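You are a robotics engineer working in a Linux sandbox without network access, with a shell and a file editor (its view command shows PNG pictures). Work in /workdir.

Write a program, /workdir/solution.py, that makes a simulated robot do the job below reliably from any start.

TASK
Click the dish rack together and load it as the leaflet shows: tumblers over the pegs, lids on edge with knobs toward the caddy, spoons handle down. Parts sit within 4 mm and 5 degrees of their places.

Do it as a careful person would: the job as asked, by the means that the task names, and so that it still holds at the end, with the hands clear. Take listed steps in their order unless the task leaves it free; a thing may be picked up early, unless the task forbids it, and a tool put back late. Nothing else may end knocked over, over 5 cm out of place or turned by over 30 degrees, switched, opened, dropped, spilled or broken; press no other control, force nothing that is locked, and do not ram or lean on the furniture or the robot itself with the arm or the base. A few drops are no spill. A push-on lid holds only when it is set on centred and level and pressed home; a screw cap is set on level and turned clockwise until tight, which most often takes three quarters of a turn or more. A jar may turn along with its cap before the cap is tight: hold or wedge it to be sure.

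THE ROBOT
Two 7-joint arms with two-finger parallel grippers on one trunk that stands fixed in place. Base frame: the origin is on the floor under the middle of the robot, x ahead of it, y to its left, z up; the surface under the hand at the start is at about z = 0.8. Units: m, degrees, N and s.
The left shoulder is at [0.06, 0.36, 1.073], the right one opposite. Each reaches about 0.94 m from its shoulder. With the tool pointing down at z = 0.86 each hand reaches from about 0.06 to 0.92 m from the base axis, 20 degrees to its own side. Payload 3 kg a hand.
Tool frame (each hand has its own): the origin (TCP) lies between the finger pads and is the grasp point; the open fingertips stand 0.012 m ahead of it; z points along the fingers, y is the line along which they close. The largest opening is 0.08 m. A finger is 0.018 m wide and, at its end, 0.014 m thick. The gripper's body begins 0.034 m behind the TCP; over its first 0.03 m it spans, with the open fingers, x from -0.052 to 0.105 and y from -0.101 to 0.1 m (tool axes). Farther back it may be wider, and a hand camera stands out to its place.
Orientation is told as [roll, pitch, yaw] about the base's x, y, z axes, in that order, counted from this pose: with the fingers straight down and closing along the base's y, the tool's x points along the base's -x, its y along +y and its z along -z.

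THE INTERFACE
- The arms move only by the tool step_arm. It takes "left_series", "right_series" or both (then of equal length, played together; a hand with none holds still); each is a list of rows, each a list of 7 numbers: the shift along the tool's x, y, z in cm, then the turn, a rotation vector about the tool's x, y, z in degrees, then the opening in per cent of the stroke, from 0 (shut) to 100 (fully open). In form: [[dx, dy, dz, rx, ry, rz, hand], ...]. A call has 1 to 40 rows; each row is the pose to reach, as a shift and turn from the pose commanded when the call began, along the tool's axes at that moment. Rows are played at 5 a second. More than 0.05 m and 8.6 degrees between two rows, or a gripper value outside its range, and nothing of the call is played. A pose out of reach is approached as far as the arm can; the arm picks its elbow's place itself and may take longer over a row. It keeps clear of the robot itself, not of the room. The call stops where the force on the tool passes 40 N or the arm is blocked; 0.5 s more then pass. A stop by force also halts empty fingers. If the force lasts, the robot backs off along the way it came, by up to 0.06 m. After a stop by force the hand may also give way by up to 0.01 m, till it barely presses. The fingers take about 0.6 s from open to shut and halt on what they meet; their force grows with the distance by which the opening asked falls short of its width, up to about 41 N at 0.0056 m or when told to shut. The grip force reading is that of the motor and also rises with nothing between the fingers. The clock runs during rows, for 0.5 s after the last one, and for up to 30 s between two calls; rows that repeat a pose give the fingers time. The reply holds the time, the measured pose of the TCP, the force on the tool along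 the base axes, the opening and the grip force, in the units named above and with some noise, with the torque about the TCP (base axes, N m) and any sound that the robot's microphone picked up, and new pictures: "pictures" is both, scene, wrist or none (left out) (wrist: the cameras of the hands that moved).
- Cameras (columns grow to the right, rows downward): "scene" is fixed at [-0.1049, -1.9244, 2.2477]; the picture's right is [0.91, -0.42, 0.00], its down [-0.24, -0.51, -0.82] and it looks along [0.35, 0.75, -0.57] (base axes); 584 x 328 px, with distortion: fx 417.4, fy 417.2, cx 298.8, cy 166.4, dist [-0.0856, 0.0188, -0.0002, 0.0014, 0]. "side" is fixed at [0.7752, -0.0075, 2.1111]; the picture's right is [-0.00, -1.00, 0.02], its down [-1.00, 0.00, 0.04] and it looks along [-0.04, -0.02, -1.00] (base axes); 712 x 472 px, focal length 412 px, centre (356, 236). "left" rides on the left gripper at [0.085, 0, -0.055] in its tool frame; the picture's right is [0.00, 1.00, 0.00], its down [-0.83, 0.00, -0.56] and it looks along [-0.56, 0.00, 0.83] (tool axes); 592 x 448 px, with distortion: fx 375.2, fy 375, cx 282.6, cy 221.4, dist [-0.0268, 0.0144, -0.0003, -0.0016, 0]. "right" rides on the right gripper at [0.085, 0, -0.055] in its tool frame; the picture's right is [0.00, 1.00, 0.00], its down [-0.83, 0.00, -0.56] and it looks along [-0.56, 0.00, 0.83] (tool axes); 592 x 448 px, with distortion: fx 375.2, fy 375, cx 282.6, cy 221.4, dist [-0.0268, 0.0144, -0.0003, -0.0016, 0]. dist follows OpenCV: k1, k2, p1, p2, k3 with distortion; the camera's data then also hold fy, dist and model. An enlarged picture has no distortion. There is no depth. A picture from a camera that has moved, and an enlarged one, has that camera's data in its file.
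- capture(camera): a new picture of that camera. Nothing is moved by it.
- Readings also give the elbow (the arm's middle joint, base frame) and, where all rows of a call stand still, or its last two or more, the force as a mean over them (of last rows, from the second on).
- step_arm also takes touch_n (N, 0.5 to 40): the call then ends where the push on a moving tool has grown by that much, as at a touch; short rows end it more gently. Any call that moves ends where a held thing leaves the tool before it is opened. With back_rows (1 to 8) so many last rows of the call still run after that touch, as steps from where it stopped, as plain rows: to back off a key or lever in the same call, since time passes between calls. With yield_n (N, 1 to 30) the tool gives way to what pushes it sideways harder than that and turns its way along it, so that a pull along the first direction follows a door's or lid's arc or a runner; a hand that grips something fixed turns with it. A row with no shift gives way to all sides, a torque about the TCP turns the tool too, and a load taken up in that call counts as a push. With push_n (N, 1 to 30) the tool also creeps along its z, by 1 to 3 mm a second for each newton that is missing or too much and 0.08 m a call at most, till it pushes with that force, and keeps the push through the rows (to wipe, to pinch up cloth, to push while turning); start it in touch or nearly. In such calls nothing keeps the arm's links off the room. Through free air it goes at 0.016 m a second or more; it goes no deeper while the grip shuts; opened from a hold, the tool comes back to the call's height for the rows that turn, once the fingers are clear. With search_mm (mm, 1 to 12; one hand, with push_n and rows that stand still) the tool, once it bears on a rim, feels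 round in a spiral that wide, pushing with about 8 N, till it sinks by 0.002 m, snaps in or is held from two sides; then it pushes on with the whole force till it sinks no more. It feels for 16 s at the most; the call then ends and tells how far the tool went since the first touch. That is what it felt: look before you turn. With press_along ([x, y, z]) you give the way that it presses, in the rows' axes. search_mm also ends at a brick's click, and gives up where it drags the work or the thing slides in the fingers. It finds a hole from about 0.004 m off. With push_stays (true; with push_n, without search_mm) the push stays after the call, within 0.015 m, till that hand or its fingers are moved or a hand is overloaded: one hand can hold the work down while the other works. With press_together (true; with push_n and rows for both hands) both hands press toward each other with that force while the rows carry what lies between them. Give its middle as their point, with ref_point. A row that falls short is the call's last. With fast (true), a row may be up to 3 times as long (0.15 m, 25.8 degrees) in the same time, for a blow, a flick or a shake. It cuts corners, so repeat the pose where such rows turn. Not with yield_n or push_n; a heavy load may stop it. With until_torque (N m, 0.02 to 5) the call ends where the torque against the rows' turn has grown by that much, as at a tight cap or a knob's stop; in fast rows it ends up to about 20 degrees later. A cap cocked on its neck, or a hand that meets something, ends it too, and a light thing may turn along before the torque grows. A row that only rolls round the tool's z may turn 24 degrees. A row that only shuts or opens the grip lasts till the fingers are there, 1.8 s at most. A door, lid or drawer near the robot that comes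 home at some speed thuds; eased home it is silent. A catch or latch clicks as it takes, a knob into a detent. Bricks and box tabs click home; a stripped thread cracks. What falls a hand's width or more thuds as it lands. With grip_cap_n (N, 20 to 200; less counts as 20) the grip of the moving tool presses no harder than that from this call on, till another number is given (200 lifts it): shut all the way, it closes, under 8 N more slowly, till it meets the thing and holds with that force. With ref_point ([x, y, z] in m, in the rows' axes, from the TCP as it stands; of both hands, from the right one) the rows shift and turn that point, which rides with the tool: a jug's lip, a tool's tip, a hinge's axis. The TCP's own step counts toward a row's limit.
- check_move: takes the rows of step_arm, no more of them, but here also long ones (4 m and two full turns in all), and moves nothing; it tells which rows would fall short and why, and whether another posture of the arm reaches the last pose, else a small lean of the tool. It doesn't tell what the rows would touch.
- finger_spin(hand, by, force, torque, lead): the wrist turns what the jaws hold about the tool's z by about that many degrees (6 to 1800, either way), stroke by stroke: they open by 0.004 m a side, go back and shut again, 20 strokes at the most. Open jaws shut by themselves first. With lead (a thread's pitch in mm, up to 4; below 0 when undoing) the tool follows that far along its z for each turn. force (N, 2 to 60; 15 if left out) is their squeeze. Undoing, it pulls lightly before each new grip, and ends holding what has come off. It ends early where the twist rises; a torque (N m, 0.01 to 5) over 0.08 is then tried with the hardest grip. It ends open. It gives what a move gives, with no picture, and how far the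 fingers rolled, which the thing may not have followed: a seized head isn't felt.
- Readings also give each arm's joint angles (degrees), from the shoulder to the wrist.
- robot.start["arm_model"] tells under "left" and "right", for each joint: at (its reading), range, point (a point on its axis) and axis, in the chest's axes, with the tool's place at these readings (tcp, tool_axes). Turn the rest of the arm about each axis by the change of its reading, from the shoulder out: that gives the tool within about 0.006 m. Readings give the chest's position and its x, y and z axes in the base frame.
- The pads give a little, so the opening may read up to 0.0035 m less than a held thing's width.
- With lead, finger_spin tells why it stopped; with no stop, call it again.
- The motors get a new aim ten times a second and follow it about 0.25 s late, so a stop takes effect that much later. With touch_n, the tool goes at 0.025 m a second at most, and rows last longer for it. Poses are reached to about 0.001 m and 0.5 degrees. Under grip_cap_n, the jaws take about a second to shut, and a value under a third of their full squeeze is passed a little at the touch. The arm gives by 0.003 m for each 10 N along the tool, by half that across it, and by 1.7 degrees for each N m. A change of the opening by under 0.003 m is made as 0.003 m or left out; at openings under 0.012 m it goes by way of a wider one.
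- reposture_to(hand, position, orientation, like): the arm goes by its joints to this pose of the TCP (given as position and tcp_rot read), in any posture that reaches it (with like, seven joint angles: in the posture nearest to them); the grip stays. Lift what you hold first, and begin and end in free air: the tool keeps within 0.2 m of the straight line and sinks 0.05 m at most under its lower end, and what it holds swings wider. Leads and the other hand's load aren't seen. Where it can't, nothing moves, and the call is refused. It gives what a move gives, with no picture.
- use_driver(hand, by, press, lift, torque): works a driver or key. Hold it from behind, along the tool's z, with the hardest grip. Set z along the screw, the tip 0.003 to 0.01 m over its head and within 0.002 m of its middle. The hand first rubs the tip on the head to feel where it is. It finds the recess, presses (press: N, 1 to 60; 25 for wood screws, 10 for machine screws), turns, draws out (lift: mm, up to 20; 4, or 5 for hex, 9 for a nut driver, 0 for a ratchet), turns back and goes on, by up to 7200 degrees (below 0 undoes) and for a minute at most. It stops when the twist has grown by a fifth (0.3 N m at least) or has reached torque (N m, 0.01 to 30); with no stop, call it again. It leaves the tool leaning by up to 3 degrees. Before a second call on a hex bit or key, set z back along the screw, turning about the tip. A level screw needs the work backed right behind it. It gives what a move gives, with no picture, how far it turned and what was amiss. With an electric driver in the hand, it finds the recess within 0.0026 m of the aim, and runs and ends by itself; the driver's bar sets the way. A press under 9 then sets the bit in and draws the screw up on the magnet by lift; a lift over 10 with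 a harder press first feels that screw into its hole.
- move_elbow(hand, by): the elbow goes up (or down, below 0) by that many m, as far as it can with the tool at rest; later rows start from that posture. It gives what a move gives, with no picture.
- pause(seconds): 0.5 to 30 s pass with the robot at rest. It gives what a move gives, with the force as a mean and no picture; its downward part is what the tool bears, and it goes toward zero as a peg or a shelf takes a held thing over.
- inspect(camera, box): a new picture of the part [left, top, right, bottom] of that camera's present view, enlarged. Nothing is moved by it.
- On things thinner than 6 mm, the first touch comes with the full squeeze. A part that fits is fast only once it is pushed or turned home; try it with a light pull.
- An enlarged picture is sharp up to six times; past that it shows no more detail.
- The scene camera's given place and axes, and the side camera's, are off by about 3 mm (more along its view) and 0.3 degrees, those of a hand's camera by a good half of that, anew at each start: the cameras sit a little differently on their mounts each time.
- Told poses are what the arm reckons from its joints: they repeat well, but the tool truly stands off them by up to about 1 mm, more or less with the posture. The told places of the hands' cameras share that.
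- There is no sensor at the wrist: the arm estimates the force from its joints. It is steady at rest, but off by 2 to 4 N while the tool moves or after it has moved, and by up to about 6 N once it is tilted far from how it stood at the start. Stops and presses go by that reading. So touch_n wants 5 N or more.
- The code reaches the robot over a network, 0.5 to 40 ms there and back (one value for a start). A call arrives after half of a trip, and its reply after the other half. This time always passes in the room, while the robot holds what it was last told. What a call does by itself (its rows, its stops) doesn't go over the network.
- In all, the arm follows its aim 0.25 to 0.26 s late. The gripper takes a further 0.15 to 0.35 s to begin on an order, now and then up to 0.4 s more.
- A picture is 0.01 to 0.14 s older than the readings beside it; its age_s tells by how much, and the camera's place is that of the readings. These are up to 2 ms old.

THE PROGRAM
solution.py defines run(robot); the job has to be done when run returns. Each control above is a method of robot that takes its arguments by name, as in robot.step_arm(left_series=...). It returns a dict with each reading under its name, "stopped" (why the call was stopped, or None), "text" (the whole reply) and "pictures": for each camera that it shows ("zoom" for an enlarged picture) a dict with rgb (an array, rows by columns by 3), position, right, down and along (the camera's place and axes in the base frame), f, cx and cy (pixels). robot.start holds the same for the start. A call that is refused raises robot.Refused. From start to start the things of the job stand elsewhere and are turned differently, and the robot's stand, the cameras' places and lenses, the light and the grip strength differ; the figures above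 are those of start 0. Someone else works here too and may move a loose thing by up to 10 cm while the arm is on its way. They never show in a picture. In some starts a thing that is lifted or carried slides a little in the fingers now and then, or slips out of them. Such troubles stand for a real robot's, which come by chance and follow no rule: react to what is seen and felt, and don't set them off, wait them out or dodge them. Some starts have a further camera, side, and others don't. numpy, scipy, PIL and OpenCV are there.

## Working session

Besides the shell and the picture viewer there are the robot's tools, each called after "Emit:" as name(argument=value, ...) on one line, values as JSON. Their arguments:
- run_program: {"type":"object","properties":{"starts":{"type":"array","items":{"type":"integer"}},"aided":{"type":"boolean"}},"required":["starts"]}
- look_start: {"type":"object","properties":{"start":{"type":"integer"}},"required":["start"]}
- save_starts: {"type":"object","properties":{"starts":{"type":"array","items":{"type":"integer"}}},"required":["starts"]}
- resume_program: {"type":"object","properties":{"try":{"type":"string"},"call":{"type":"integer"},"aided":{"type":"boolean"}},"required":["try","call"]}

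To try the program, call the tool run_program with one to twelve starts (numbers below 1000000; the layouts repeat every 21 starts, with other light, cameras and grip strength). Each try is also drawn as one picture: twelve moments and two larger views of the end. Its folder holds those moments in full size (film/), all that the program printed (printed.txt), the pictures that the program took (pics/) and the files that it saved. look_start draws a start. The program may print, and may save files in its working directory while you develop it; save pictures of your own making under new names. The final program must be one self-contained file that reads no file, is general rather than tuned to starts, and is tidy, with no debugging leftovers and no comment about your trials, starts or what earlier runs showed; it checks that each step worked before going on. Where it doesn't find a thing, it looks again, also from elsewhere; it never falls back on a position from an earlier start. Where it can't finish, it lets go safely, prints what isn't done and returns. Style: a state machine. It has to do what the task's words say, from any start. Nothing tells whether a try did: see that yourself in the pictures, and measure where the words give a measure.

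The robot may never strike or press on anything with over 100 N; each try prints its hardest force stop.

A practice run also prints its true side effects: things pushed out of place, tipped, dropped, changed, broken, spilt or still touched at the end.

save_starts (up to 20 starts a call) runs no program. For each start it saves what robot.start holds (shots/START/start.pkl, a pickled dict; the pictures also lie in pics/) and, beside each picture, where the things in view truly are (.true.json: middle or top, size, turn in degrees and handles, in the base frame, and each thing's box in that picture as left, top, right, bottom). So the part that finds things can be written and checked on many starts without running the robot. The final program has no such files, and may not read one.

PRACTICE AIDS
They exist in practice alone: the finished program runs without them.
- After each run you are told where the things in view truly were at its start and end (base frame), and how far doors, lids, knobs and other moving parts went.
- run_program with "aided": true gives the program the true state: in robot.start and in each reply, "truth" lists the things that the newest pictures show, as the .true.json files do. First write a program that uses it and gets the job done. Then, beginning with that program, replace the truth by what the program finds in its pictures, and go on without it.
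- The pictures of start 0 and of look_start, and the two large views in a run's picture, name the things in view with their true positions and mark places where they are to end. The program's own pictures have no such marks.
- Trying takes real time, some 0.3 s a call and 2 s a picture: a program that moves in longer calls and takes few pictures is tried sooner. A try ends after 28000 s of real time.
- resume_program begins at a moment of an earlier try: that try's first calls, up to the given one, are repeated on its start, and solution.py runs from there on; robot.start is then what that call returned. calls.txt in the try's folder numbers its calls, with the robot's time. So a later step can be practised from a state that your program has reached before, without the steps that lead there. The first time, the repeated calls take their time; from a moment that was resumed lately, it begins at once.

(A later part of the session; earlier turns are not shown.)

```bash
cd /workdir && cat src/20_vision.py
```

```text
# ---------------------------------------------------------------- pictures

GLOBE = unit([p for p in itertools.product(range(-2, 3), repeat=3) if any(p)])
LYING_SLACK = (0.01, 0.01, 0.0005, 0.3, 0.3, 8)
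FALLEN_SLACK = (0.01, 0.01, 0.01, 10, 10, 10)
ASLANT_SLACK = (0.004, 0.004, 0.003, 3, 3, 3)
VIEW_SLACK = (0.0004, 0.0004, 0.0004, 0.06, 0.06, 0.06)
OTHER_ARM_SLACK = (0.0015, 0.0015, 0.001, 0.2, 0.2, 0.2)


class View:
    """A picture of a hand camera, with the balls of the robot that may stand in it."""

    def __init__(self, picture, arm, balls):
        self.rgb = np.ascontiguousarray(picture["rgb"])
        self.height, self.width = self.rgb.shape[:2]
        self.focal = np.array([picture["f"], picture.get("fy", picture["f"])], float)
        self.centre = np.array([picture["cx"], picture["cy"]], float) - 0.5
        self.dist = np.array(picture.get("dist", np.zeros(5)), float)
        self.told = np.eye(4)
        axes = np.column_stack([picture[k] for k in ("right", "down", "along")])
        self.told[:3, :3] = Rotation.from_matrix(axes).as_matrix()
        self.told[:3, 3] = picture["position"]
        self.arm = arm
        self.robot_depth = np.full((self.height, self.width), np.inf, np.float32)
        centres, radii = self.local(balls[0]), balls[1] + 0.003
        for k in np.argsort(-centres[:, 2]):
            if centres[k, 2] > 0:
                self.fill(self.robot_depth, centres[k] + radii[k] * GLOBE, centres[k, 2])

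    @property
    def T(self):
        return self.told @ self.arm.mount

    def local(self, points):
        return carry(inv(self.T), points)

    def pixels(self, local):
        depth = np.maximum(local[..., 2], 0.005)
        x, y = local[..., 0] / depth, local[..., 1] / depth
        k1, k2, p1, p2, k3 = self.dist
        r = np.minimum(x * x + y * y, 1.5)
        near = r < 1.5
        bent = np.stack([x * k + near * (2 * p1 * x * y + p2 * (r + 2 * x * x)),
                         y * k + near * (p1 * (r + 2 * y * y) + 2 * p2 * x * y)], -1)
        return bent * self.focal + self.centre

    def project(self, points):
        return self.pixels(self.local(points))

    def fill(self, image, local, value):
        corners = cv2.convexHull(np.round(np.clip(self.pixels(local), -2e4, 2e4) * 8).astype(np.int32))
        cv2.fillConvexPoly(image, corners, float(value), shift=3)

    def lookup(self, image, uv):
        u, v = np.moveaxis(np.round(np.clip(uv, 0, (self.width - 1, self.height - 1))).astype(int), -1, 0)
        return image[v, u]

    def sees(self, points, things=()):
        """Which points are in the picture and hidden neither by the robot nor by these things."""
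        local = self.local(points)
        uv = self.pixels(local)
        seen = (local[..., 2] > 0.02) & (uv > 3).all(-1) & (uv < (self.width - 4, self.height - 4)).all(-1)
        seen &= self.lookup(self.robot_depth, uv) > local[..., 2]
        for thing in things:
            seen[seen] = ~thing.hides(self.T[:3, 3], points[seen])
        return seen

    def layer(self, mix):
        """The picture, smoothed a little, as a mix of its colours or, with no mix, in colour."""
        rgb = cv2.GaussianBlur(self.rgb.astype(np.float32) / 255, (0, 0), 0.7)
        return rgb if mix is None else rgb @ np.array(mix, np.float32)

    def tones(self):
        """Lightness, blueness and redness of each pixel against the bare table, as log ratios."""
        log = np.log(cv2.GaussianBlur(self.rgb.astype(np.float32), (0, 0), 1.0) + 6)
        return log @ np.array([(1 / 3, -1, 1), (1 / 3, 0, -1), (1 / 3, 1, 0)], np.float32) - self.arm.table_tone


def sample(image, uv):
    uv = uv.astype(np.float32)
    return cv2.remap(image, uv[..., 0], uv[..., 1], cv2.INTER_LINEAR, borderMode=cv2.BORDER_REPLICATE)


def outline(view, pieces, T, others, spacing=3.0):
    """Visible points on the outer contour of the pieces: their place on the thing and their normal in the picture."""
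    points, normals = [np.zeros((0, 3))], [np.zeros((0, 2))]
    covered = np.zeros((view.height, view.width), np.uint8)
    eye = inv(view.T) @ T
    for piece in pieces:
        local = carry(eye, piece)
        uv = view.pixels(local)
        if local[:, 2].min() < 0.01 or (uv.max(0) < 0).any() or (uv.min(0) > (view.width, view.height)).any():
            continue
        view.fill(covered, local, 1)
        a = cv2.convexHull(uv.astype(np.float32), returnPoints=False).ravel()
        b = np.roll(a, -1)
        edges = uv[b] - uv[a]
        lengths = norm(edges, axis=1) + 1e-9
        ends = np.cumsum(lengths)
        marks = np.arange(spacing / 2, min(ends[-1], 2e4), spacing)
        k = np.searchsorted(ends, marks)
        share = (1 - (ends[k] - marks) / lengths[k])[:, None]
        za, zb = local[a[k], 2:], local[b[k], 2:]
        share = share * za / (share * za + (1 - share) * zb)
        points.append(piece[a[k]] * (1 - share) + piece[b[k]] * share)
        normal = np.c_[edges[k, 1], -edges[k, 0]] / lengths[k, None]
        normals.append(normal * np.sign(((uv[a[k]] - uv.mean(0)) * normal).sum(1))[:, None])
    points, normals = np.vstack(points), np.vstack(normals)
    beside = view.pixels(carry(eye, points)) + 2.0 * normals
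    outer = np.flatnonzero(view.lookup(covered, beside) == 0)
    outer = outer[np.unique(np.floor(beside[outer] / (0.8 * spacing)) @ (1, 1e5), return_index=True)[1]]
    outer = outer[view.sees(carry(T, points[outer]), others)]
    return points[outer], normals[outer]


def edge_offsets(image, uv, normals, reach):
    """How far along each normal the picture's edge lies, and how strong it is."""
    steps = np.arange(-reach - 1.5, reach + 1.6, 0.5)
    tangents = normals[:, ::-1] * (1, -1)
    line = uv[:, None] + steps[None, :, None] * normals[:, None]
    profile = sum(sample(image, line + side * tangents[:, None]) for side in (-1.3, 0, 1.3)) / 3
    fall = profile[:, :-4] - profile[:, 4:]
    fall = norm(fall, axis=-1) / 1.4 if fall.ndim == 3 else fall
    steps = steps[2:-2]
    peak = (fall[:, 1:-1] >= fall[:, :-2]) & (fall[:, 1:-1] > fall[:, 2:])
    k = 1 + np.argmax(peak * fall[:, 1:-1] * np.exp(-0.5 * (steps[1:-1] / reach) ** 2), axis=1)
    rows = np.arange(len(k))
    before, here, after = fall[rows, k - 1], fall[rows, k], fall[rows, k + 1]
    offset = steps[k] + np.clip(0.25 * (after - before) / np.maximum(2 * here - before - after, 1e-6), -0.5, 0.5)
    return offset, np.maximum(here, 0) * peak[rows, k - 1]


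@dataclass
class Guess:
    """Things that, as one body, may be off by slack (m and degrees) along and about the axes of a frame."""
    things: list
    slack: tuple
    frame: np.ndarray = None

    def __post_init__(self):
        if self.frame is None:
            self.frame = pose(*self.things[0].middle)

    def move(self, step):
        return self.frame @ twist(step) @ inv(self.frame)


@dataclass
class Match:
    """The move that fits and the share of the contour that the pictures bear out.

    Weakest is that share among the stretches of contour that fix the least certain level direction.
    """
    move: np.ndarray
    support: float = 0.0
    weakest: float = 0.0


def fit(views, guesses, others=(), exact=None, reach=0.006):
    """Find how the guessed things must move for their marks to lie on the edges in the pictures.

    Every view but the exact one may be a little off as a whole, the more so if it is the other arm's.
    """
    movers = guesses + [Guess([], (0,) * 6 if view is exact else VIEW_SLACK if exact is None or view.arm is exact.arm
                              else OTHER_ARM_SLACK, guesses[0].frame) for view in views]
    others = [other for other in others if all(other not in guess.things for guess in guesses)]
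    sigma = np.concatenate([np.r_[mover.slack[:3], np.radians(mover.slack[3:])] for mover in movers]) + 1e-7
    offset = np.zeros((len(movers), 6))
    layer = functools.cache(View.layer)
    for reach in reach / 2 ** np.arange(round(math.log2(reach / 0.0004))):
        moves = [np.array([mover.move(now + step) for step in 1e-5 * np.eye(7, 6, -1)])
                 for mover, now in zip(movers, offset)]
        parts = [(g, thing.T, Thing(thing.kind, moves[g][0] @ thing.T))
                 for g, guess in enumerate(guesses) for thing in guess.things]
        rows, facts, swelling = [], [], []
        for (g, guessed, thing), (v, view) in itertools.product(parts, enumerate(views, len(guesses))):
            screens = others + thing.screens + [other for _, _, other in parts if other is not thing]
            T = moves[v][0] @ thing.T
            for pieces, stuff in thing.kind.marks:
                points, normals = outline(view, pieces, T, screens)
                if len(points) < 6:
                    continue
                local = view.local(carry(T, points))
                uv, zoom = view.pixels(local), view.focal[0] / np.median(local[:, 2])
                span = float(np.clip(reach * zoom, 2.5, 20))
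                miss, strength = edge_offsets(layer(view, stuff.edge), uv, normals, span)
                row = np.zeros((len(miss), len(movers), 6))
                for k, nudged in ((g, moves[v][0] @ moves[g][1:] @ guessed), (v, moves[v][1:] @ thing.T)):
                    row[:, k] = ((view.project(carry(nudged, points)) - uv) * normals).sum(2).T * 1e5
                rows.append(row.reshape(len(miss), -1))
                facts.append(np.broadcast_arrays(miss, np.clip(strength / 0.04 - 0.3, 0, 1), span / 3.5, g))
                swelling.append(0.2 + 0.0002 * zoom)
        if not rows:
            return [Match(np.eye(4)) for _ in guesses]
        miss, weight, scale, owner = np.hstack(facts)
        J = np.c_[np.vstack(rows), np.repeat(np.eye(len(rows)), [len(row) for row in rows], 0)]
        stiffness = np.r_[sigma, swelling] ** -2
        pull = stiffness * np.r_[offset.ravel(), np.zeros(len(rows))]
        step = np.zeros(J.shape[1])
        for _ in range(8):
            w = 0.1 * weight / (scale ** 2 + (miss - J @ step) ** 2)
            step = np.linalg.solve(J.T * w @ J + np.diag(stiffness), J.T * w @ miss - pull)
        offset = offset + step[:offset.size].reshape(-1, 6)
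    borne = weight * (np.abs(miss - J @ step) < 1.4 * scale)
    matches = []
    for g, guess in enumerate(guesses):
        level = unit(J[owner == g, 6 * g:6 * g + 3]) @ guess.frame[:2, :3].T
        shares = eigvalsh(level.T * borne[owner == g] @ level, level.T @ level + np.eye(2))
        matches.append(Match(guess.move(offset[g]), borne[owner == g].sum() / max(len(level), 1), shares[0]))
    return matches


def settle(views, thing, others, slack, exact=None):
    """Fit a thing that stands level or, if that is borne out clearly better, lies aslant as on the mat's edge."""
    match, = fit(views, [Guess([thing], slack)], others, exact)
    if match.support < 0.8:
        aslant, = fit(views, [Guess([thing], ASLANT_SLACK)], others, exact)
        match = aslant if aslant.support > match.support + 0.1 else match
    return match


# ---------------------------------------------------------------- the table seen from above

class Plan:
    """A grid over the table, in which pictures are redrawn as if seen from straight above."""

    def __init__(self, grain, low=(0.36, -0.92), high=(1.2, 0.66)):
        self.grain, self.low = grain, np.array(low)
        self.xy = np.stack(np.meshgrid(*(np.arange(a, b, grain) for a, b in zip(low, high)), indexing="ij"), -1)

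    def locate(self, view, height):
        """The pixels of the grid's points at a height, and which of them the view sees steeply enough."""
        points = np.dstack([self.xy, np.full(self.xy.shape[:2], TABLE + height)])
        seen = view.T[2, 3] - TABLE > 0.6 * norm(points - view.T[:3, 3], axis=-1)
        uv = np.zeros(self.xy.shape, np.float32)
        uv[seen] = view.project(points[seen])
        seen[seen] = view.sees(points[seen])
        return uv, seen

    def redraw(self, view, image):
        uv, seen = self.locate(view, 0.0)
        return sample(image, uv), seen


def grain_matches(plan, first, second):
    """Places where a patch of the table's grain lies in two redrawn pictures."""
    (a, seen_a), (b, seen_b) = first, second
    both = cv2.erode((seen_a & seen_b).astype(np.uint8), np.ones((37, 37)), borderValue=0)
    pairs = []
    for i, j in np.argwhere(both[::28, ::28]) * 28:
        score = cv2.matchTemplate(b[i - 18:i + 19, j - 18:j + 19], a[i - 11:i + 12, j - 11:j + 12],
                                  cv2.TM_CCOEFF_NORMED)
        u, v = np.unravel_index(score.argmax(), score.shape)
        if score[u, v] > 0.75 and 0 < u < 14 and 0 < v < 14:
            peak = score[u - 1:u + 2, v - 1:v + 2]
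            slope = np.array([peak[2, 1] - peak[0, 1], peak[1, 2] - peak[1, 0]]) / 2
            skew = (peak[0, 2] + peak[2, 0] - peak[0, 0] - peak[2, 2]) / 4
            bend = np.array([[2 * peak[1, 1] - peak[0, 1] - peak[2, 1], skew],
                             [skew, 2 * peak[1, 1] - peak[1, 0] - peak[1, 2]]])
            if np.linalg.eigvalsh(bend)[0] > 0.04:
                pairs.append((plan.xy[i, j], plan.xy[i, j] + plan.grain * (np.linalg.solve(bend, slope) + (u - 7, v - 7))))
    return np.array(pairs).reshape(-1, 2, 2)


def calibrate(views, arms):
    """Correct the cameras' mounts so that all pictures agree on where the table's grain lies."""
    plan = Plan(0.0012)
    drawn = [plan.redraw(view, view.layer(BLACK.edge)) for view in views]
    unknowns = 6 * (len(arms) + len(views))
    rows, misses = [np.zeros((0, unknowns))], [np.zeros(0)]
    for a, b in itertools.combinations(range(len(views)), 2):
        pairs = grain_matches(plan, drawn[a], drawn[b])
        J = np.zeros((len(pairs), 2, unknowns))
        for k, spots, sign in ((a, pairs[:, 0], 1), (b, pairs[:, 1], -1)):
            rays = views[k].local(np.c_[spots, np.full(len(spots), TABLE)])
            for n, step in enumerate(1e-5 * np.eye(6)):
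                T = views[k].T @ twist(step)
                along = rays @ T[:3, :3].T
                moved = T[:2, 3] + along[:, :2] * (TABLE - T[2, 3]) / along[:, 2:]
                for first in (arms.index(views[k].arm), len(arms) + k):
                    J[:, :, 6 * first + n] += sign * (moved - spots) * 1e5
        rows.append(J.reshape(-1, unknowns))
        misses.append((pairs[:, 1] - pairs[:, 0]).ravel())
    J, miss = np.vstack(rows), np.concatenate(misses)
    sigma = np.r_[np.tile(np.repeat([0.0018, 0.003], 3), len(arms)), np.tile(np.repeat([0.0003, 0.0004], 3), len(views))]
    fix = np.zeros(unknowns)
    for scale in np.geomspace(0.003, 0.0003, 10):
        w = 0.3 * scale ** 2 / (scale ** 2 + (miss - J @ fix) ** 2) ** 2
        fix = np.linalg.solve(J.T * w @ J + np.diag(sigma ** -2), J.T * w @ miss)
    for k, arm in enumerate(arms):
        arm.mount = arm.mount @ twist(fix[6 * k:6 * k + 6])


def balance(views, arms):
    """Take each camera's colour of the bare table, which is the commonest warm tone on it."""
    plan = Plan(0.008, (0.44, -0.65), (0.95, 0.48))
    for arm in arms:
        drawn = [plan.redraw(view, view.tones()) for view in views if view.arm is arm]
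        tones = np.vstack([tone[seen] for tone, seen in drawn])
        warm = np.abs(tones[:, 1] - np.percentile(tones[:, 1], 22)) < 0.12
        arm.table_tone = arm.table_tone + np.median(tones[warm], 0)


# ---------------------------------------------------------------- finding things

LEVEL = 0.008


@functools.cache
def probes(kind, rest):
    """For each coloured mark of a thing in one of its rests: points just inside it and points beside it."""
    rng, found = np.random.default_rng(0), []
    for pieces, stuff in rest.marks or kind.marks:
        if stuff.ranges:
            solid = Solid([carry(rest.T, piece) for piece in pieces], 1.0)
            points = rng.uniform(solid.low - (0.012, 0.012, 0), solid.high + (0.012, 0.012, 0), (12000, 3))
            gap = solid.distance(points, 0.02)
            inside, outside = (gap < -0.001) & (gap > -0.008), (gap > 0.005) & (gap < 0.011)
            found.append((stuff, points[inside][:100], points[outside][:100]))
    return found


class Scan:
    """Pictures of a part of the table, searched for things by the stuff that they are made of."""

    def __init__(self, views, known=(), low=(0.38, -0.79), high=(1.12, 0.57)):
        self.views, self.known = views, []
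        self.plan = Plan(0.005, np.subtract(low, 0.3), np.add(high, 0.3))
        self.tones = [view.tones() for view in views]
        self.levels = {}
        for thing in known:
            self.explain(thing)

    def explain(self, thing):
        """Blank the pixels that a known thing accounts for."""
        self.known.append(thing)
        for (view, tones), (pieces, stuff) in itertools.product(zip(self.views, self.tones), thing.kind.marks):
            covered = np.zeros(tones.shape[:2], np.uint8)
            for piece in pieces:
                local = view.local(carry(thing.T, piece))
                if local[:, 2].min() > 0.01:
                    view.fill(covered, local, 1)
            covered = cv2.dilate(covered, np.ones((5, 5))) > 0
            if stuff.ranges:
                covered[covered] = stuff.likeness(tones[covered]) > 0.2
            tones[covered] = -99

    def share(self, stuff, level):
        """How much the points at one height look like the stuff: on average, and in the view that shows it least."""
        if level not in self.levels:
            drawn = [self.plan.locate(view, level * LEVEL) for view in self.views]
            self.levels[level] = [(np.flatnonzero(seen), uv[seen]) for uv, seen in drawn]
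        shape = self.plan.xy.shape[:2]
        total, count, least = np.zeros((3, shape[0] * shape[1]), np.float32) + np.float32([[0], [0.4], [1]])
        for view, tones, (cells, uv) in zip(self.views, self.tones, self.levels[level]):
            like = stuff.likeness(view.lookup(tones, uv))
            total[cells] += like
            count[cells] += 1
            least[cells] = np.minimum(least[cells], like)
        least[count < 1] = 0.3
        return (total / count).reshape(shape), least.reshape(shape)

    def candidates(self, kind, rest):
        """Scores and poses at which the colours fit a thing in one of its rests."""
        share = functools.cache(self.share)
        rows, columns = np.subtract(self.plan.xy.shape[:2], 120)
        best, turns = np.zeros((2, rows, columns), np.float32)
        for yaw in rest.yaws:
            score = np.ones((rows, columns), np.float32)
            for stuff, *sides in probes(kind, rest):
                inside, outside = sums = np.zeros((2, rows, columns), np.float32)
                for side, points in enumerate(sides):
                    cells = np.round(carry(pose(z=0.002, rz=yaw), points) / (self.plan.grain, self.plan.grain, LEVEL))
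                    for i, j, level in np.clip(cells, -60, 60).astype(int) + (60, 60, 0):
                        sums[side] += share(stuff, level)[side][i:i + rows, j:j + columns]
                    sums[side] /= len(points)
                score *= inside * np.maximum(1 - outside, 0) ** 0.25
            turns[score > best] = yaw
            best = np.maximum(best, score)
        best **= 1 / len(probes(kind, rest))
        return [(best[i, j], pose(*self.plan.xy[i + 60, j + 60], TABLE, rz=turns[i, j]) @ rest.T)
                for i, j in np.argwhere((best == cv2.dilate(best, np.ones((7, 7)))) & (best > 0.25))]

    def tumbled(self, kind, spot):
        """Poses of any turn and height, about a spot, at which the colours fit a thing; the best come first."""
        rng, rest = np.random.default_rng(len(self.known)), kind.fall or kind.rests[0]
        origin, grain = np.r_[self.plan.low, TABLE], np.array([self.plan.grain, self.plan.grain, LEVEL])
        marks = [(np.stack([self.share(stuff, level) for level in range(26)], -1), sides)
                 for stuff, *sides in probes(kind, rest)]
        corners = carry(rest.T, kind.solid.corners[ConvexHull(kind.solid.corners).vertices])

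        def score(T):
            T[:, 2, 3] += np.maximum(TABLE - carry(T, corners)[..., 2].min(1), 0)
            total = np.ones(len(T))
            for volumes, sides in marks:
                inside, outside = (map_coordinates(volume, ((carry(T, points) - origin) / grain).T, order=1).mean(0)
                                   for volume, points in zip(volumes, sides))
                total *= inside * np.maximum(1 - outside, 0) ** 0.25
            return total ** (1 / len(marks)) - (T[:, 2, 3] - TABLE) - 0.3 * norm(T[:, :2, 3] - spot, axis=1)

        volumes, (inside, _) = marks[0]
        weight = volumes[0] ** 4 * np.exp(-norm(self.plan.xy - spot, axis=2, keepdims=True) / 0.1) + 1e-12
        cells = np.unravel_index(rng.choice(weight.size, 30000, p=weight.ravel() / weight.sum()), weight.shape)
        T = twist(np.c_[origin + np.transpose(cells) * grain, Rotation.random(30000, rng).as_rotvec()])
        T = T @ twist(np.c_[-rng.choice(inside, len(T)), np.zeros((len(T), 3))])
        T = T[np.argsort(-score(T))[:150]]
        for size in np.geomspace(1, 0.08, 16):
            steps = rng.normal(0, size * np.repeat([0.012, 0.2], 3), (30, len(T), 6))
            tries = np.concatenate([[T], T @ twist(steps.reshape(-1, 6)).reshape(30, -1, 4, 4)])
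            scores = score(tries.reshape(-1, 4, 4)).reshape(31, -1)
            T = tries[scores.argmax(0), np.arange(len(T))]
        return T[np.argsort(-scores.max(0))] @ rest.T

    def find_fallen(self, kind, spot):
        """Add a thing that lies anyhow, if the pictures bear one out; the best fits are also tried the other way up."""
        middle, looks = pose(*kind.solid.middle), replace(kind, marks=kind.fall and kind.fall.marks or kind.marks)
        flips = [middle @ pose(rx=rx, ry=ry) @ inv(middle) for rx, ry in ((0, 0), (180, 0), (0, 180))]
        poses = self.tumbled(kind, spot)
        for count in (24, 12, 6, 3):
            fitted = []
            for T in kind.distinct(poses)[:count]:
                for reach in (0.02, 0.01):
                    match, = fit(self.views, [Guess([Thing(looks, T)], FALLEN_SLACK)], self.known, reach=reach)
                    T = match.move @ T
                thing = Thing(kind, T)
                fitted.append((match.support * (self.free(thing) and thing.foot[2] > TABLE - 0.008), thing))
            fitted.sort(key=lambda pair: -pair[0])
            poses = [thing.T @ flip for _, thing in fitted for flip in flips]
        if fitted[0][0] > 0.65:
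            self.explain(fitted[0][1])

    def confirm(self, things):
        """Add those of the things that the pictures still show where they were."""
        for thing in things:
            match = settle(self.views, thing, [*self.known, *things], LYING_SLACK)
            thing.T = match.move @ thing.T
            if match.support > max(thing.kind.proof, 0.65) and self.free(thing):
                self.explain(thing)

    def floor(self, T):
        """The height of the mat if the pose lies over it."""
        spots = [carry(inv(thing.T), T[:3, 3]) * (1, 1, 0) for thing in self.known if thing.kind is MAT]
        return 0.004 if any(MAT.solid.distance(spot[None], 0.01)[0] < 0.0001 for spot in spots) else 0.0

    def free(self, thing):
        return not any(thing.doubles(other) for other in self.known)

    def find(self, kind, count):
        """Add up to count further things of a kind whose colours and contours the pictures bear out."""
        if not count:
            return
        candidates = [(score, Thing(kind, raised(T, self.floor(T))))
                      for rest in kind.rests for score, T in self.candidates(kind, rest)]
        candidates = (pair for pair in sorted(candidates, key=lambda pair: -pair[0]) if self.free(pair[1]))
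        fitted = []
        for score, thing in itertools.islice(candidates, count + 5 * len(kind.rests)):
            for _ in range(3):
                match, = fit(self.views, [Guess([thing], LYING_SLACK)], self.known, reach=0.016)
                before, thing.T = thing.T, match.move @ thing.T
                if np.less(apart(before, thing.T), (0.008, 3)).all():
                    break
            if 0.3 < match.support < 0.8:
                match = settle(self.views, thing, self.known, LYING_SLACK)
                thing.T = match.move @ thing.T
            fitted.append((match.support, score, thing))
        for support, score, thing in sorted(fitted, key=lambda entry: -entry[0] - 1.5 * entry[1]):
            if count and support > kind.proof and self.free(thing):
                self.explain(thing)
                count -= 1

    def patch(self, stuff, zone=True):
        """The points of the largest patch of a stuff on the table, if it is at least as large as a hand."""
        _, labels, stats, _ = cv2.connectedComponentsWithStats(np.uint8((self.share(stuff, 0)[0] > 0.45) & zone))
        areas = np.r_[0.02, stats[1:, cv2.CC_STAT_AREA] * self.plan.grain ** 2]
        return self.plan.xy[(labels == areas.argmax()) & (labels > 0)]

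    def find_furnishings(self):
        """The mat, as the rectangle round the blue patch, and the leaflet, by the left end of its lower edge."""
        blue = self.patch(BLUE)
        pale = self.patch(STEEL, (self.plan.xy[..., 0] > 0.93) & (np.abs(self.plan.xy[..., 1] + 0.4) < 0.42))
        if len(blue) and len(pale):
            middle, _, turn = cv2.minAreaRect(blue.astype(np.float32))
            self.explain(Thing(MAT, pose(*middle, TABLE, rz=wrap(turn, 90))))
            front = np.percentile(pale[:, 0], 2)
            self.explain(Thing(STAND, pose(front, pale[pale[:, 0] < front + 0.05, 1].max(), TABLE)))
```

```bash
cd /workdir && cat src/30_kin.py src/40_arm.py
```

```text
# ---------------------------------------------------------------- arm model

def balls(radius, xs, ys, zs):
    return np.array([(x, y, z, radius) for x in xs for y in ys for z in zs], float) / 1000


FINGER = np.vstack([balls(5, (-4, 4), (5, 9), (7, -1, -9)), balls(10, (0,), (12,), (-18,)),
                    balls(12, (0,), (14,), (-28,))])
PALM = np.vstack([balls(21, (0,), range(-80, 81, 20), (-55, -84)), balls(8, (-12, 12), range(-92, 93, 23), (-42,)),
                  balls(13, (-40,), (-6, 6), (-55, -68)), balls(21, (93,), (0,), (-64,)),
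                  balls(15, (70,), (0,), (-78,)), balls(15, (46,), (0,), (-88,)),
                  balls(46, (0,), (0,), (-130, -165, -210, -250)), balls(28, (0,), (62,), (-130,)),
                  balls(28, (-15,), (-65,), (-125,))])
CAMERA = pose(0.085, 0, -0.055, ry=-34.2) @ pose(rz=90)
HAND = np.vstack([FINGER, FINGER * (1, -1, 1, 1), PALM])
SPREAD = np.outer(np.repeat([0.5, -0.5, 0], [len(FINGER), len(FINGER), len(PALM)]), (0, 1, 0))


def hand_balls(T, opening):
    """Centres and radii of balls that fill the gripper, its camera and the wrist."""
    return carry(T, HAND[:, :3] + SPREAD * np.asarray(opening)[..., None, None]), HAND[:, 3]


class Chain:
    """Kinematics of one arm, for many postures at once."""

    def __init__(self, model, chest):
        self.at = np.array(model["at"], float)
        self.low, self.high = np.array(model["range"], float).T
        self.points = carry(chest, model["point"])
        self.axes = unit(np.array(model["axis"]) @ chest[:3, :3].T)
        self.tcp = np.eye(4)
        self.tcp[:3, :3] = Rotation.from_matrix(np.array(model["tool_axes"]).T).as_matrix()
        self.tcp[:3, 3] = model["tcp"]
        self.tcp = chest @ self.tcp
        self.cross = np.array([np.cross(np.eye(3), axis) for axis in self.axes])
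        self.shoulder = self.points[0]

    def forward(self, q):
        """Tool poses, and the point and axis of every joint."""
        turn = np.radians(np.atleast_2d(q) - self.at)
        R, p = np.tile(np.eye(3), (len(turn), 1, 1)), np.zeros((len(turn), 3))
        points, axes = np.empty((len(turn), 7, 3)), np.empty((len(turn), 7, 3))
        for j, K in enumerate(self.cross):
            points[:, j], axes[:, j] = R @ self.points[j] + p, R @ self.axes[j]
            a = turn[:, j, None, None]
            R = R @ (np.eye(3) + np.sin(a) * K + (1 - np.cos(a)) * (K @ K))
            p = points[:, j] - R @ self.points[j]
        T = np.tile(np.eye(4), (len(turn), 1, 1))
        T[:, :3, :3], T[:, :3, 3] = R @ self.tcp[:3, :3], R @ self.tcp[:3, 3] + p
        return T, points, axes

    def link_balls(self, q):
        _, p, a = self.forward(q)
        forearm = a[:, 4] * ((p[:, 3] - p[:, 4]) * a[:, 4]).sum(1, keepdims=True)
        centres = [p[:, 1] + share * (p[:, 2] - p[:, 1]) for share in (0.3, 0.65, 1.0)]
        for side in (-0.055, 0.055):
            centres += [p[:, 3] + side * a[:, 3]] + [p[:, 4] + side * a[:, 5] + share * forearm for share in (0, 0.18)]
        centres += [p[:, 4] + share * forearm for share in (0, 0.36, 0.54, 0.72, 0.9)]
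        return np.stack(centres, 1), np.full(len(centres), 0.072)

    def linearise(self, targets, q):
        T, points, axes = self.forward(q)
        turn = Rotation.from_matrix(targets[:, :3, :3] @ T[:, :3, :3].swapaxes(1, 2)).as_rotvec()
        error = np.c_[targets[:, :3, 3] - T[:, :3, 3], 0.25 * turn]
        return error, np.concatenate([np.cross(axes, T[:, None, :3, 3] - points), 0.25 * axes], 2)

    def awkward(self, q):
        """The cost of nearing joint limits or a dropped elbow, and its slope."""
        over, under = np.exp((q - self.high) / 14), np.exp((self.low - q) / 14)
        weight = np.array([0, 0, 0.6, 0, 0.15, 0, 0]) / 90 ** 2
        return (3 * (over + under) + weight * q * q).sum(1), 3 * (over - under) / 14 + 2 * weight * q

    def solve(self, targets, q, steps=5, relax=0):
        """Postures for the tool poses, going on from q, and their costs (infinite where they fail)."""
        for step in range(steps + relax):
            error, J = self.linearise(targets, q)
            error *= 0.1 / np.maximum(norm(error, axis=1, keepdims=True), 0.1)
            drift = np.clip(-15 * self.awkward(q)[1], -0.15, 0.15) * (step < relax)
            error -= (drift[:, None] @ J)[:, 0]
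            damping = (3e-3 if step < relax / 2 else 2e-5) * np.eye(6)
            move = (J @ np.linalg.solve(J.swapaxes(1, 2) @ J + damping, error[..., None]))[..., 0] + drift
            q = np.clip(q + np.degrees(np.clip(move, -0.5, 0.5)), self.low + 4, self.high - 4)
        error, J = self.linearise(targets, q)
        agility = np.sqrt(np.abs(np.linalg.eigvalsh(J.swapaxes(1, 2) @ J)[:, 0]))
        cost = self.awkward(q)[0] + (0.03 / (agility + 1e-6)) ** 2
        return q, np.where((norm(error, axis=1) < 5e-4) & (agility > 0.02), cost, np.inf)

    def postures(self, targets):
        """Several solutions for each tool pose, as arrays over poses and seeds."""
        seeds = np.array([(0, 20, elbow, 100, -elbow, 70, roll) for elbow in (-35, 35) for roll in (-150, -45, 60)],
                         float)
        q = np.tile(seeds, (len(targets), 1, 1))
        wrist = targets[:, :3, 3] - 0.2 * targets[:, :3, 2] - self.shoulder
        q[..., 0] = self.axes[0, 2] * np.degrees(np.arctan2(wrist[:, 1:2], wrist[:, :1])) - 0.8 * seeds[:, 2]
        q, cost = self.solve(np.repeat(targets, len(seeds), 0), q.reshape(-1, 7), relax=24)
        return q.reshape(len(targets), -1, 7), cost.reshape(len(targets), -1)


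# ---------------------------------------------------------------- planning and moving

class Cell:
    """The robot, its latest readings and what is known to stand on the table."""

    def __init__(self, robot):
        self.robot = robot
        self.reading = robot.start
        self.things = []
        self.arms = [Arm(self, side) for side in ("left", "right")]

    def call(self, control, **arguments):
        """Use a control of the robot and keep track of the load."""
        self.reading = getattr(self.robot, control)(**arguments)
        for arm in self.arms:
            if arm.load:
                arm.load.T = arm.T @ arm.held
                if arm.width < arm.grip.width / 2 - 0.001 or "left the tool" in (self.reading.get("stopped") or ""):
                    name, arm.load = arm.load.kind.name, None
                    raise Trouble(f"the {name} has left the hand")
        return self.reading

    def gaps(self, centres, radii, skip=(), floor=True):
        """The smallest gap to the room and its things, for each set of balls."""
        gap = np.minimum(LEFT_WALL - centres[..., 1], BACK_WALL - centres[..., 0])
        if floor:
            gap = np.minimum(gap, centres[..., 2] - TABLE)
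        within = np.max(radii) + 0.04
        low, high = centres.reshape(-1, 3).min(0, initial=9) - within, centres.reshape(-1, 3).max(0, initial=-9) + within
        for thing in self.things:
            corners = carry(thing.T, thing.kind.solid.corners)
            if thing not in skip and (corners.max(0) > low).all() and (corners.min(0) < high).all():
                gap = np.minimum(gap, thing.kind.solid.distance(carry(inv(thing.T), centres), within))
        return np.minimum((gap - radii).min(-1), 0.04)

    def touching(self, thing):
        skin = carry(thing.T, thing.kind.solid.skin)
        return [other for other in self.things if other.kind.solid.distance(carry(inv(other.T), skin), 0.01).min() < 0.004]

    def room(self, thing, places):
        """How far the thing would stay from all else and from the table's edge, standing at each place."""
        skin = carry(places, thing.kind.solid.skin)
        edge = np.minimum(skin[..., 0] - TABLE_FRONT, TABLE_LEFT - skin[..., 1]).min(-1)
        return np.minimum(self.gaps(skin, 0.0, [thing], floor=False), edge)


@dataclass
class Visit:
    """How the hand comes to a thing or leaves it.

    It holds the grip or scoop that is used, the heave, the straight way of the empty hand from there to its hover,
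    and the hover postures without and with load.
    """
    grip: Grip
    heave: np.ndarray
    way: np.ndarray
    q_empty: np.ndarray
    q_loaded: np.ndarray


class Arm:
    def __init__(self, cell, side):
        start = cell.robot.start
        chest = pose(*start["chest position"])
        chest[:3, :3] = np.array(start["chest axes"]).T
        self.cell, self.side = cell, side
        self.chain = Chain(start["arm_model"][side], chest)
        self.home = np.array([-24 if side == "left" else -40, -45, 0, 135, 0, 80, 0], float)
        self.opening = 0.08
        self.load = self.held = self.grip = None
        self.mount, self.table_tone = np.eye(4), np.zeros(3, np.float32)

    def read(self, name):
        return np.array(self.cell.reading[f"{self.side}_{name}"], float)

    @property
    def T(self):
        return pose(*self.read("position"), *self.read("tcp_rot")) @ pose(ry=180)

    @property
    def q(self):
        return self.read("joint angles")

    @property
    def width(self):
        return float(self.read("grip_width"))

    @property
    def other(self):
        return next(arm for arm in self.cell.arms if arm is not self)

    def body(self, q):
        """Balls that fill the arm in these postures."""
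        hand, links = hand_balls(self.chain.forward(q)[0], self.width), self.chain.link_balls(q)
        return np.concatenate([hand[0], links[0]], 1), np.r_[hand[1], links[1]]

    def gaps(self, q):
        """How far the arm and its load stay from everything, the other arm included, in each posture."""
        centres, radii = self.body(q)
        if self.load:
            skin = carry(self.chain.forward(q)[0] @ self.held, self.load.kind.solid.skin)
            centres, radii = np.concatenate([centres, skin], 1), np.r_[radii, np.zeros(skin.shape[1])]
        theirs, sizes = (part[..., 2 * len(FINGER)::2, :] if part.ndim == 3 else part[2 * len(FINGER)::2]
                         for part in self.other.body(self.other.q))
        between = cdist(centres.reshape(-1, 3), theirs[0]) - sizes
        between = (between.min(1).reshape(len(centres), -1) - radii).min(1) - 0.02
        return np.minimum(self.cell.gaps(centres, radii, skip=[self.load]), between)

    # -- choosing grips

    def visits(self, thing, grips, places):
        """Costs and visits for every grip at every place of the thing, which may rub on what it touches there."""
        cell, solid, lift = self.cell, thing.kind.solid, thing.kind.lift
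        touching = cell.touching(Thing(thing.kind, places[0]))
        costs, found = np.full((len(grips), len(places)), np.inf), np.full((len(grips), len(places)), None)
        owners, catches = zip(*((g, catch) for g, grip in enumerate(grips) for catch in (grip, *grip.scoops)))
        c, p = np.indices((len(catches), len(places))).reshape(2, -1)
        contact = places[p] @ np.array([catch.T for catch in catches])[c]
        opening = np.array([catch.opening for catch in catches])[c]
        heave = np.einsum("nij,nj->ni", places[p, :3, :3], np.array([catch.heave for catch in catches])[c])
        wrist = contact[:, :3, 3] - 0.21 * contact[:, :3, 2]
        live = np.flatnonzero((norm(wrist - self.chain.shoulder, axis=1) < 0.82) & (contact[:, 2, 2] < 0.1)
                              & (heave[:, 2] >= 0.4 * norm(heave, axis=1)))

        def hand_gap(way):
            gap = np.full(len(live), np.inf)
            for share in (0, 0.15, 0.35, 0.65, 1):
                k = np.flatnonzero(gap > 0.001)
                centres, radii = hand_balls(shifted(contact[live[k]], share * way[k]), opening[live[k]])
                own = solid.distance(carry(inv(places[p[live[k]]]), centres), 0.06) - radii
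                gap[k] = np.minimum(gap[k], np.where(own.min(1) > 0, cell.gaps(centres, radii, [thing]), -1))
            return gap

        ways = thing.kind.hover * np.stack([np.tile((0, 0, 1), (len(live), 1)), -contact[live, :3, 2]])
        gaps = np.stack([hand_gap(way) for way in ways])
        pick = (gaps[1] > gaps[0] + 0.001).astype(int), np.arange(len(live))
        clear = gaps[pick] > 0.001
        if not clear.any():
            return costs, found
        way, gap = ways[pick][clear], gaps[pick][clear]
        c, p, contact, heave = (array[live[clear]] for array in (c, p, contact, heave))
        squares = [grips[owners[n]] for n in c]
        q, cost = self.chain.postures(contact)
        links = cell.gaps(*self.chain.link_balls(q.reshape(-1, 7)), [thing]).reshape(cost.shape)
        cost = cost + np.where(links > 0.005, np.exp(-links / 0.015), np.inf)
        q, cost, ends = q[np.arange(len(q)), cost.argmin(1)], cost.min(1), []
        for offset in (way, heave + (0, 0, lift)):
            end = q
            for share in (0.5, 1):
                end, extra = self.chain.solve(shifted(contact, share * offset), end)
                cost = cost + 0.15 * extra
            ends.append(end)
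        for share in (0.2, 0.6, 1):
            hand = raised(shifted(contact, heave), share * lift)
            gap = np.minimum(gap, cell.gaps(*hand_balls(hand, [grip.width for grip in squares]), [thing]))
            skin = carry(hand @ inv([grip.T for grip in squares]), solid.skin)
            cost[cell.gaps(skin, 0.0, [thing, *touching], floor=False) < 0.001] = np.inf
        cost += np.where(gap > 0.001, 3 * np.exp(-gap / 0.005), np.inf) + [catches[n].cost / 2 for n in c]
        for k in np.argsort(-cost):
            costs[owners[c[k]], p[k]] = cost[k]
            found[owners[c[k]], p[k]] = Visit(catches[c[k]], heave[k], way[k], ends[0][k], ends[1][k])
        return costs, found

    def holds(self, thing, grip, contacts):
        """Costs and visits for the grip on a thing that is held in free air, with the tool at each of these poses."""
        ways = -thing.kind.hover * contacts[:, :3, 2]
        q, cost = self.chain.postures(contacts)
        q, cost = q[np.arange(len(q)), cost.argmin(1)], cost.min(1)
        back, extra = self.chain.solve(shifted(contacts, ways), q, steps=10)
        gap = np.minimum(*(self.cell.gaps(*self.body(posture), [thing]) for posture in (q, back)))
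        return (np.where(gap > 0.025, cost + 0.3 * extra, np.inf),
                [Visit(grip, np.zeros(3), *visit) for visit in zip(ways, back, q)])

    def fits(self, T):
        """Whether the hand has room at a nearby pose, and reaches it."""
        room = self.cell.gaps(*hand_balls(T[None], self.width), [self.load])[0]
        return room > -0.002 and np.isfinite(self.chain.solve(T[None], self.q[None], steps=10)[1][0])

    # -- moving

    def passable(self, a, b, margin):
        """Whether the joints can go straight from one posture to another; a coarse test comes first."""
        for count in (5, int(np.abs(b - a).max() / 2.5) + 4):
            q = np.linspace(a, b, count)
            tcp = self.chain.forward(q)[0][:, :3, 3]
            straight = np.linspace(tcp[0], tcp[-1], count)
            if norm(tcp - straight, axis=1).max() > 0.16 or tcp[:, 2].min() < straight[:, 2].min() - 0.04:
                return False
            gaps, away = self.gaps(q), norm(np.stack([q - a, q - b]), axis=2)
            if (gaps < np.minimum(margin, (gaps[[0, -1], None] - 0.002 + 0.0005 * away).min(0))).any():
                return False
        return True

    def waypoints(self, goal, seed):
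        """Free postures for a way to the goal: shifted and turned by shares at several heights, and some at random."""
        shares = [(k / 4, k / 4) for k in range(5)] + [(0.5, 0), (1, 0), (1, 0.33), (1, 0.67), (0, 1)]
        shift, turn, height = np.array([(*pair, z) for z in np.arange(0, 0.27, 0.044) for pair in shares]).T[..., None]
        q = self.q + turn * (goal - self.q)
        T = self.chain.forward(q)[0]
        up = np.einsum("nij,nj->ni", T[:, :3, :3], unit((1 - turn) * T[0, 2, :3] + turn * T[4, 2, :3]))
        T[:, :3, :3] = Rotation.from_rotvec(np.cross(up, (0, 0, 1))).as_matrix() @ T[:, :3, :3]
        pivots = carry(T, [carry(self.held, self.load.kind.solid.middle) if self.load else np.zeros(3)])[:, 0]
        T = shifted(T, (1 - shift) * pivots[0] + shift * pivots[4] + height * (0, 0, 1) - pivots)
        q = self.chain.solve(T, q, steps=12)[0]
        rng = np.random.default_rng(seed)
        scattered = rng.normal(rng.dirichlet(np.ones(3), 40) @ np.array([q[40], q[44], self.home]), 12)
        q = np.clip([*np.delete(q, (0, 4), 0), *scattered], self.chain.low + 4, self.chain.high - 4)
        return q[self.gaps(q) > 0.012]

    def route(self, goal, barred):
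        """Postures to pass on the way to the goal, by a lazy search; a load is kept low and over the table."""
        if not barred and not self.load and self.passable(self.q, goal, 0.025):
            return [goal]
        nodes = np.array([self.q, goal, *self.waypoints(goal, len(barred))])
        tcp = self.chain.forward(nodes)[0][:, :3, 3]
        risk = ((tcp[:, 2] - TABLE + 3 * np.maximum(0.5 - tcp[:, 0], 0)) / 0.12) ** 2 * bool(self.load)
        for margin in (0.012 if self.load else 0.025, 0.006):
            length = (cdist(nodes, nodes) + 20) * (1 + risk + risk[:, None])
            for a, b in barred:
                length[np.ix_(norm(nodes - a, axis=1) < 3, norm(nodes - b, axis=1) < 3)] = 0
            checked = set()
            for _ in range(600):
                before = dijkstra(length, indices=0, return_predecessors=True)[1]
                path = [1]
                while path[0] > 0:
                    path.insert(0, before[path[0]])
                if path[0] < 0:
                    break
                legs = [leg for leg in zip(path, path[1:]) if leg not in checked]
                blocked = next((leg for leg in legs if not self.passable(*nodes[list(leg)], margin)), None)
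                if blocked is None:
                    return list(nodes[path[1:]])
                checked.update(legs[:legs.index(blocked)])
                length[blocked] = 0
        raise Trouble(f"the {self.side} arm finds no free way")

    def travel(self, goal):
        """Go to a posture through free air."""
        if self.gaps(goal)[0] < 0:
            raise Trouble(f"there is no room for the {self.side} arm")
        barred = []
        while np.abs(self.q - goal).max() > 0.5:
            if len(barred) > 5:
                raise Trouble(f"the {self.side} arm refuses every way")
            for q in self.route(goal, barred):
                T = self.chain.forward(q)[0][0]
                try:
                    reply = self.cell.call("reposture_to", hand=self.side, position=T[:3, 3].tolist(),
                                           orientation=roll_pitch_yaw(T), like=q.tolist())
                except self.cell.robot.Refused:
                    barred.append((self.q, q))
                    break
                if reply["stopped"]:
                    raise Trouble(f"the {self.side} arm was stopped: {reply['stopped']}")
            else:
                return

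    def step(self, step, pace=0.04, hold=0, **options):
        """Move by a six-vector in the tool's axes from the commanded pose."""
        count = math.ceil(max(norm(step[:3]) / pace, norm(step[3:]) / (3 * pace), 1e-3))
        count = min(count, 40 - hold)
        rows = [[*(100 * step[:3] * share), *np.degrees(step[3:] * share), 1250 * self.opening]
                for share in np.minimum(np.arange(1, count + hold + 1) / count, 1)]
        options.setdefault("pictures", "none")
        return self.cell.call("step_arm", **{f"{self.side}_series": np.array(rows).tolist()}, **options)

    def line(self, target, **options):
        return self.step(untwist(inv(self.T) @ target), **options)

    def nudge(self, offset, **options):
        return self.step(np.r_[np.asarray(offset) @ self.T[:3, :3], 0, 0, 0], **options)

    def back_out(self, distance):
        """If the hand is close to something, draw it up or, where that is freer and it is empty, back."""
        if self.gaps(self.q)[0] < 0.015:
            ways = distance * np.array([(0, 0, 1)] + ([] if self.load else [-self.T[:3, 2]]))
            room = [self.cell.gaps(*hand_balls(shifted(np.array([self.T] * 4), np.outer((0.1, 0.3, 0.6, 1), way)),
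                                               self.width)).min() for way in ways]
            self.nudge(ways[np.argmax(room)], pace=0.02)

    def set_jaws(self, opening, **options):
        self.opening = opening
        return self.step(np.zeros(6), **options)

    # -- looking

    def look(self):
        picture = self.cell.robot.capture(camera=self.side)["pictures"][self.side]
        own, theirs = hand_balls(self.T, self.width), self.other.body(self.other.q)
        fingers = 2 * len(FINGER)
        return View(picture, self, (np.vstack([own[0][:fingers], theirs[0][0]]), np.r_[own[1][:fingers], theirs[1]]))

    def sight(self, eyes, points):
        """For each eye, the share of the points that are hidden neither by this arm nor by a thing."""
        centres, radii = self.body(self.q)
        shares = []
        for eye in eyes:
            rays, balls = points - eye, centres[0] - eye
            nearest = np.clip(rays @ balls.T / (rays * rays).sum(1, keepdims=True), 0, 1)[..., None] * rays[:, None]
            seen = (norm(nearest - balls, axis=2) > radii).all(1)
            for thing in self.cell.things:
                seen[seen] = ~thing.hides(eye, points[seen])
            shares.append(seen.mean())
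        return np.array(shares)

    def viewpoint(self, target, stances):
        """The best posture to look at a point from; stances are (distance, azimuth, elevation, roll, handicap)."""
        cameras = np.array([pose(*target, ry=90 + elevation, rz=azimuth) @ pose(z=-distance, rz=90 + roll)
                            for distance, azimuth, elevation, roll, _ in stances])
        q, cost = self.chain.postures(cameras @ inv(CAMERA))
        cost = (cost + np.array(stances)[:, 4:] + np.abs(q - self.q).max(-1) / 400).ravel()
        for k in np.argsort(cost)[:np.isfinite(cost).sum()]:
            if self.gaps(q.reshape(-1, 7)[k])[0] > 0.02:
                return q.reshape(-1, 7)[k]
        return None
```

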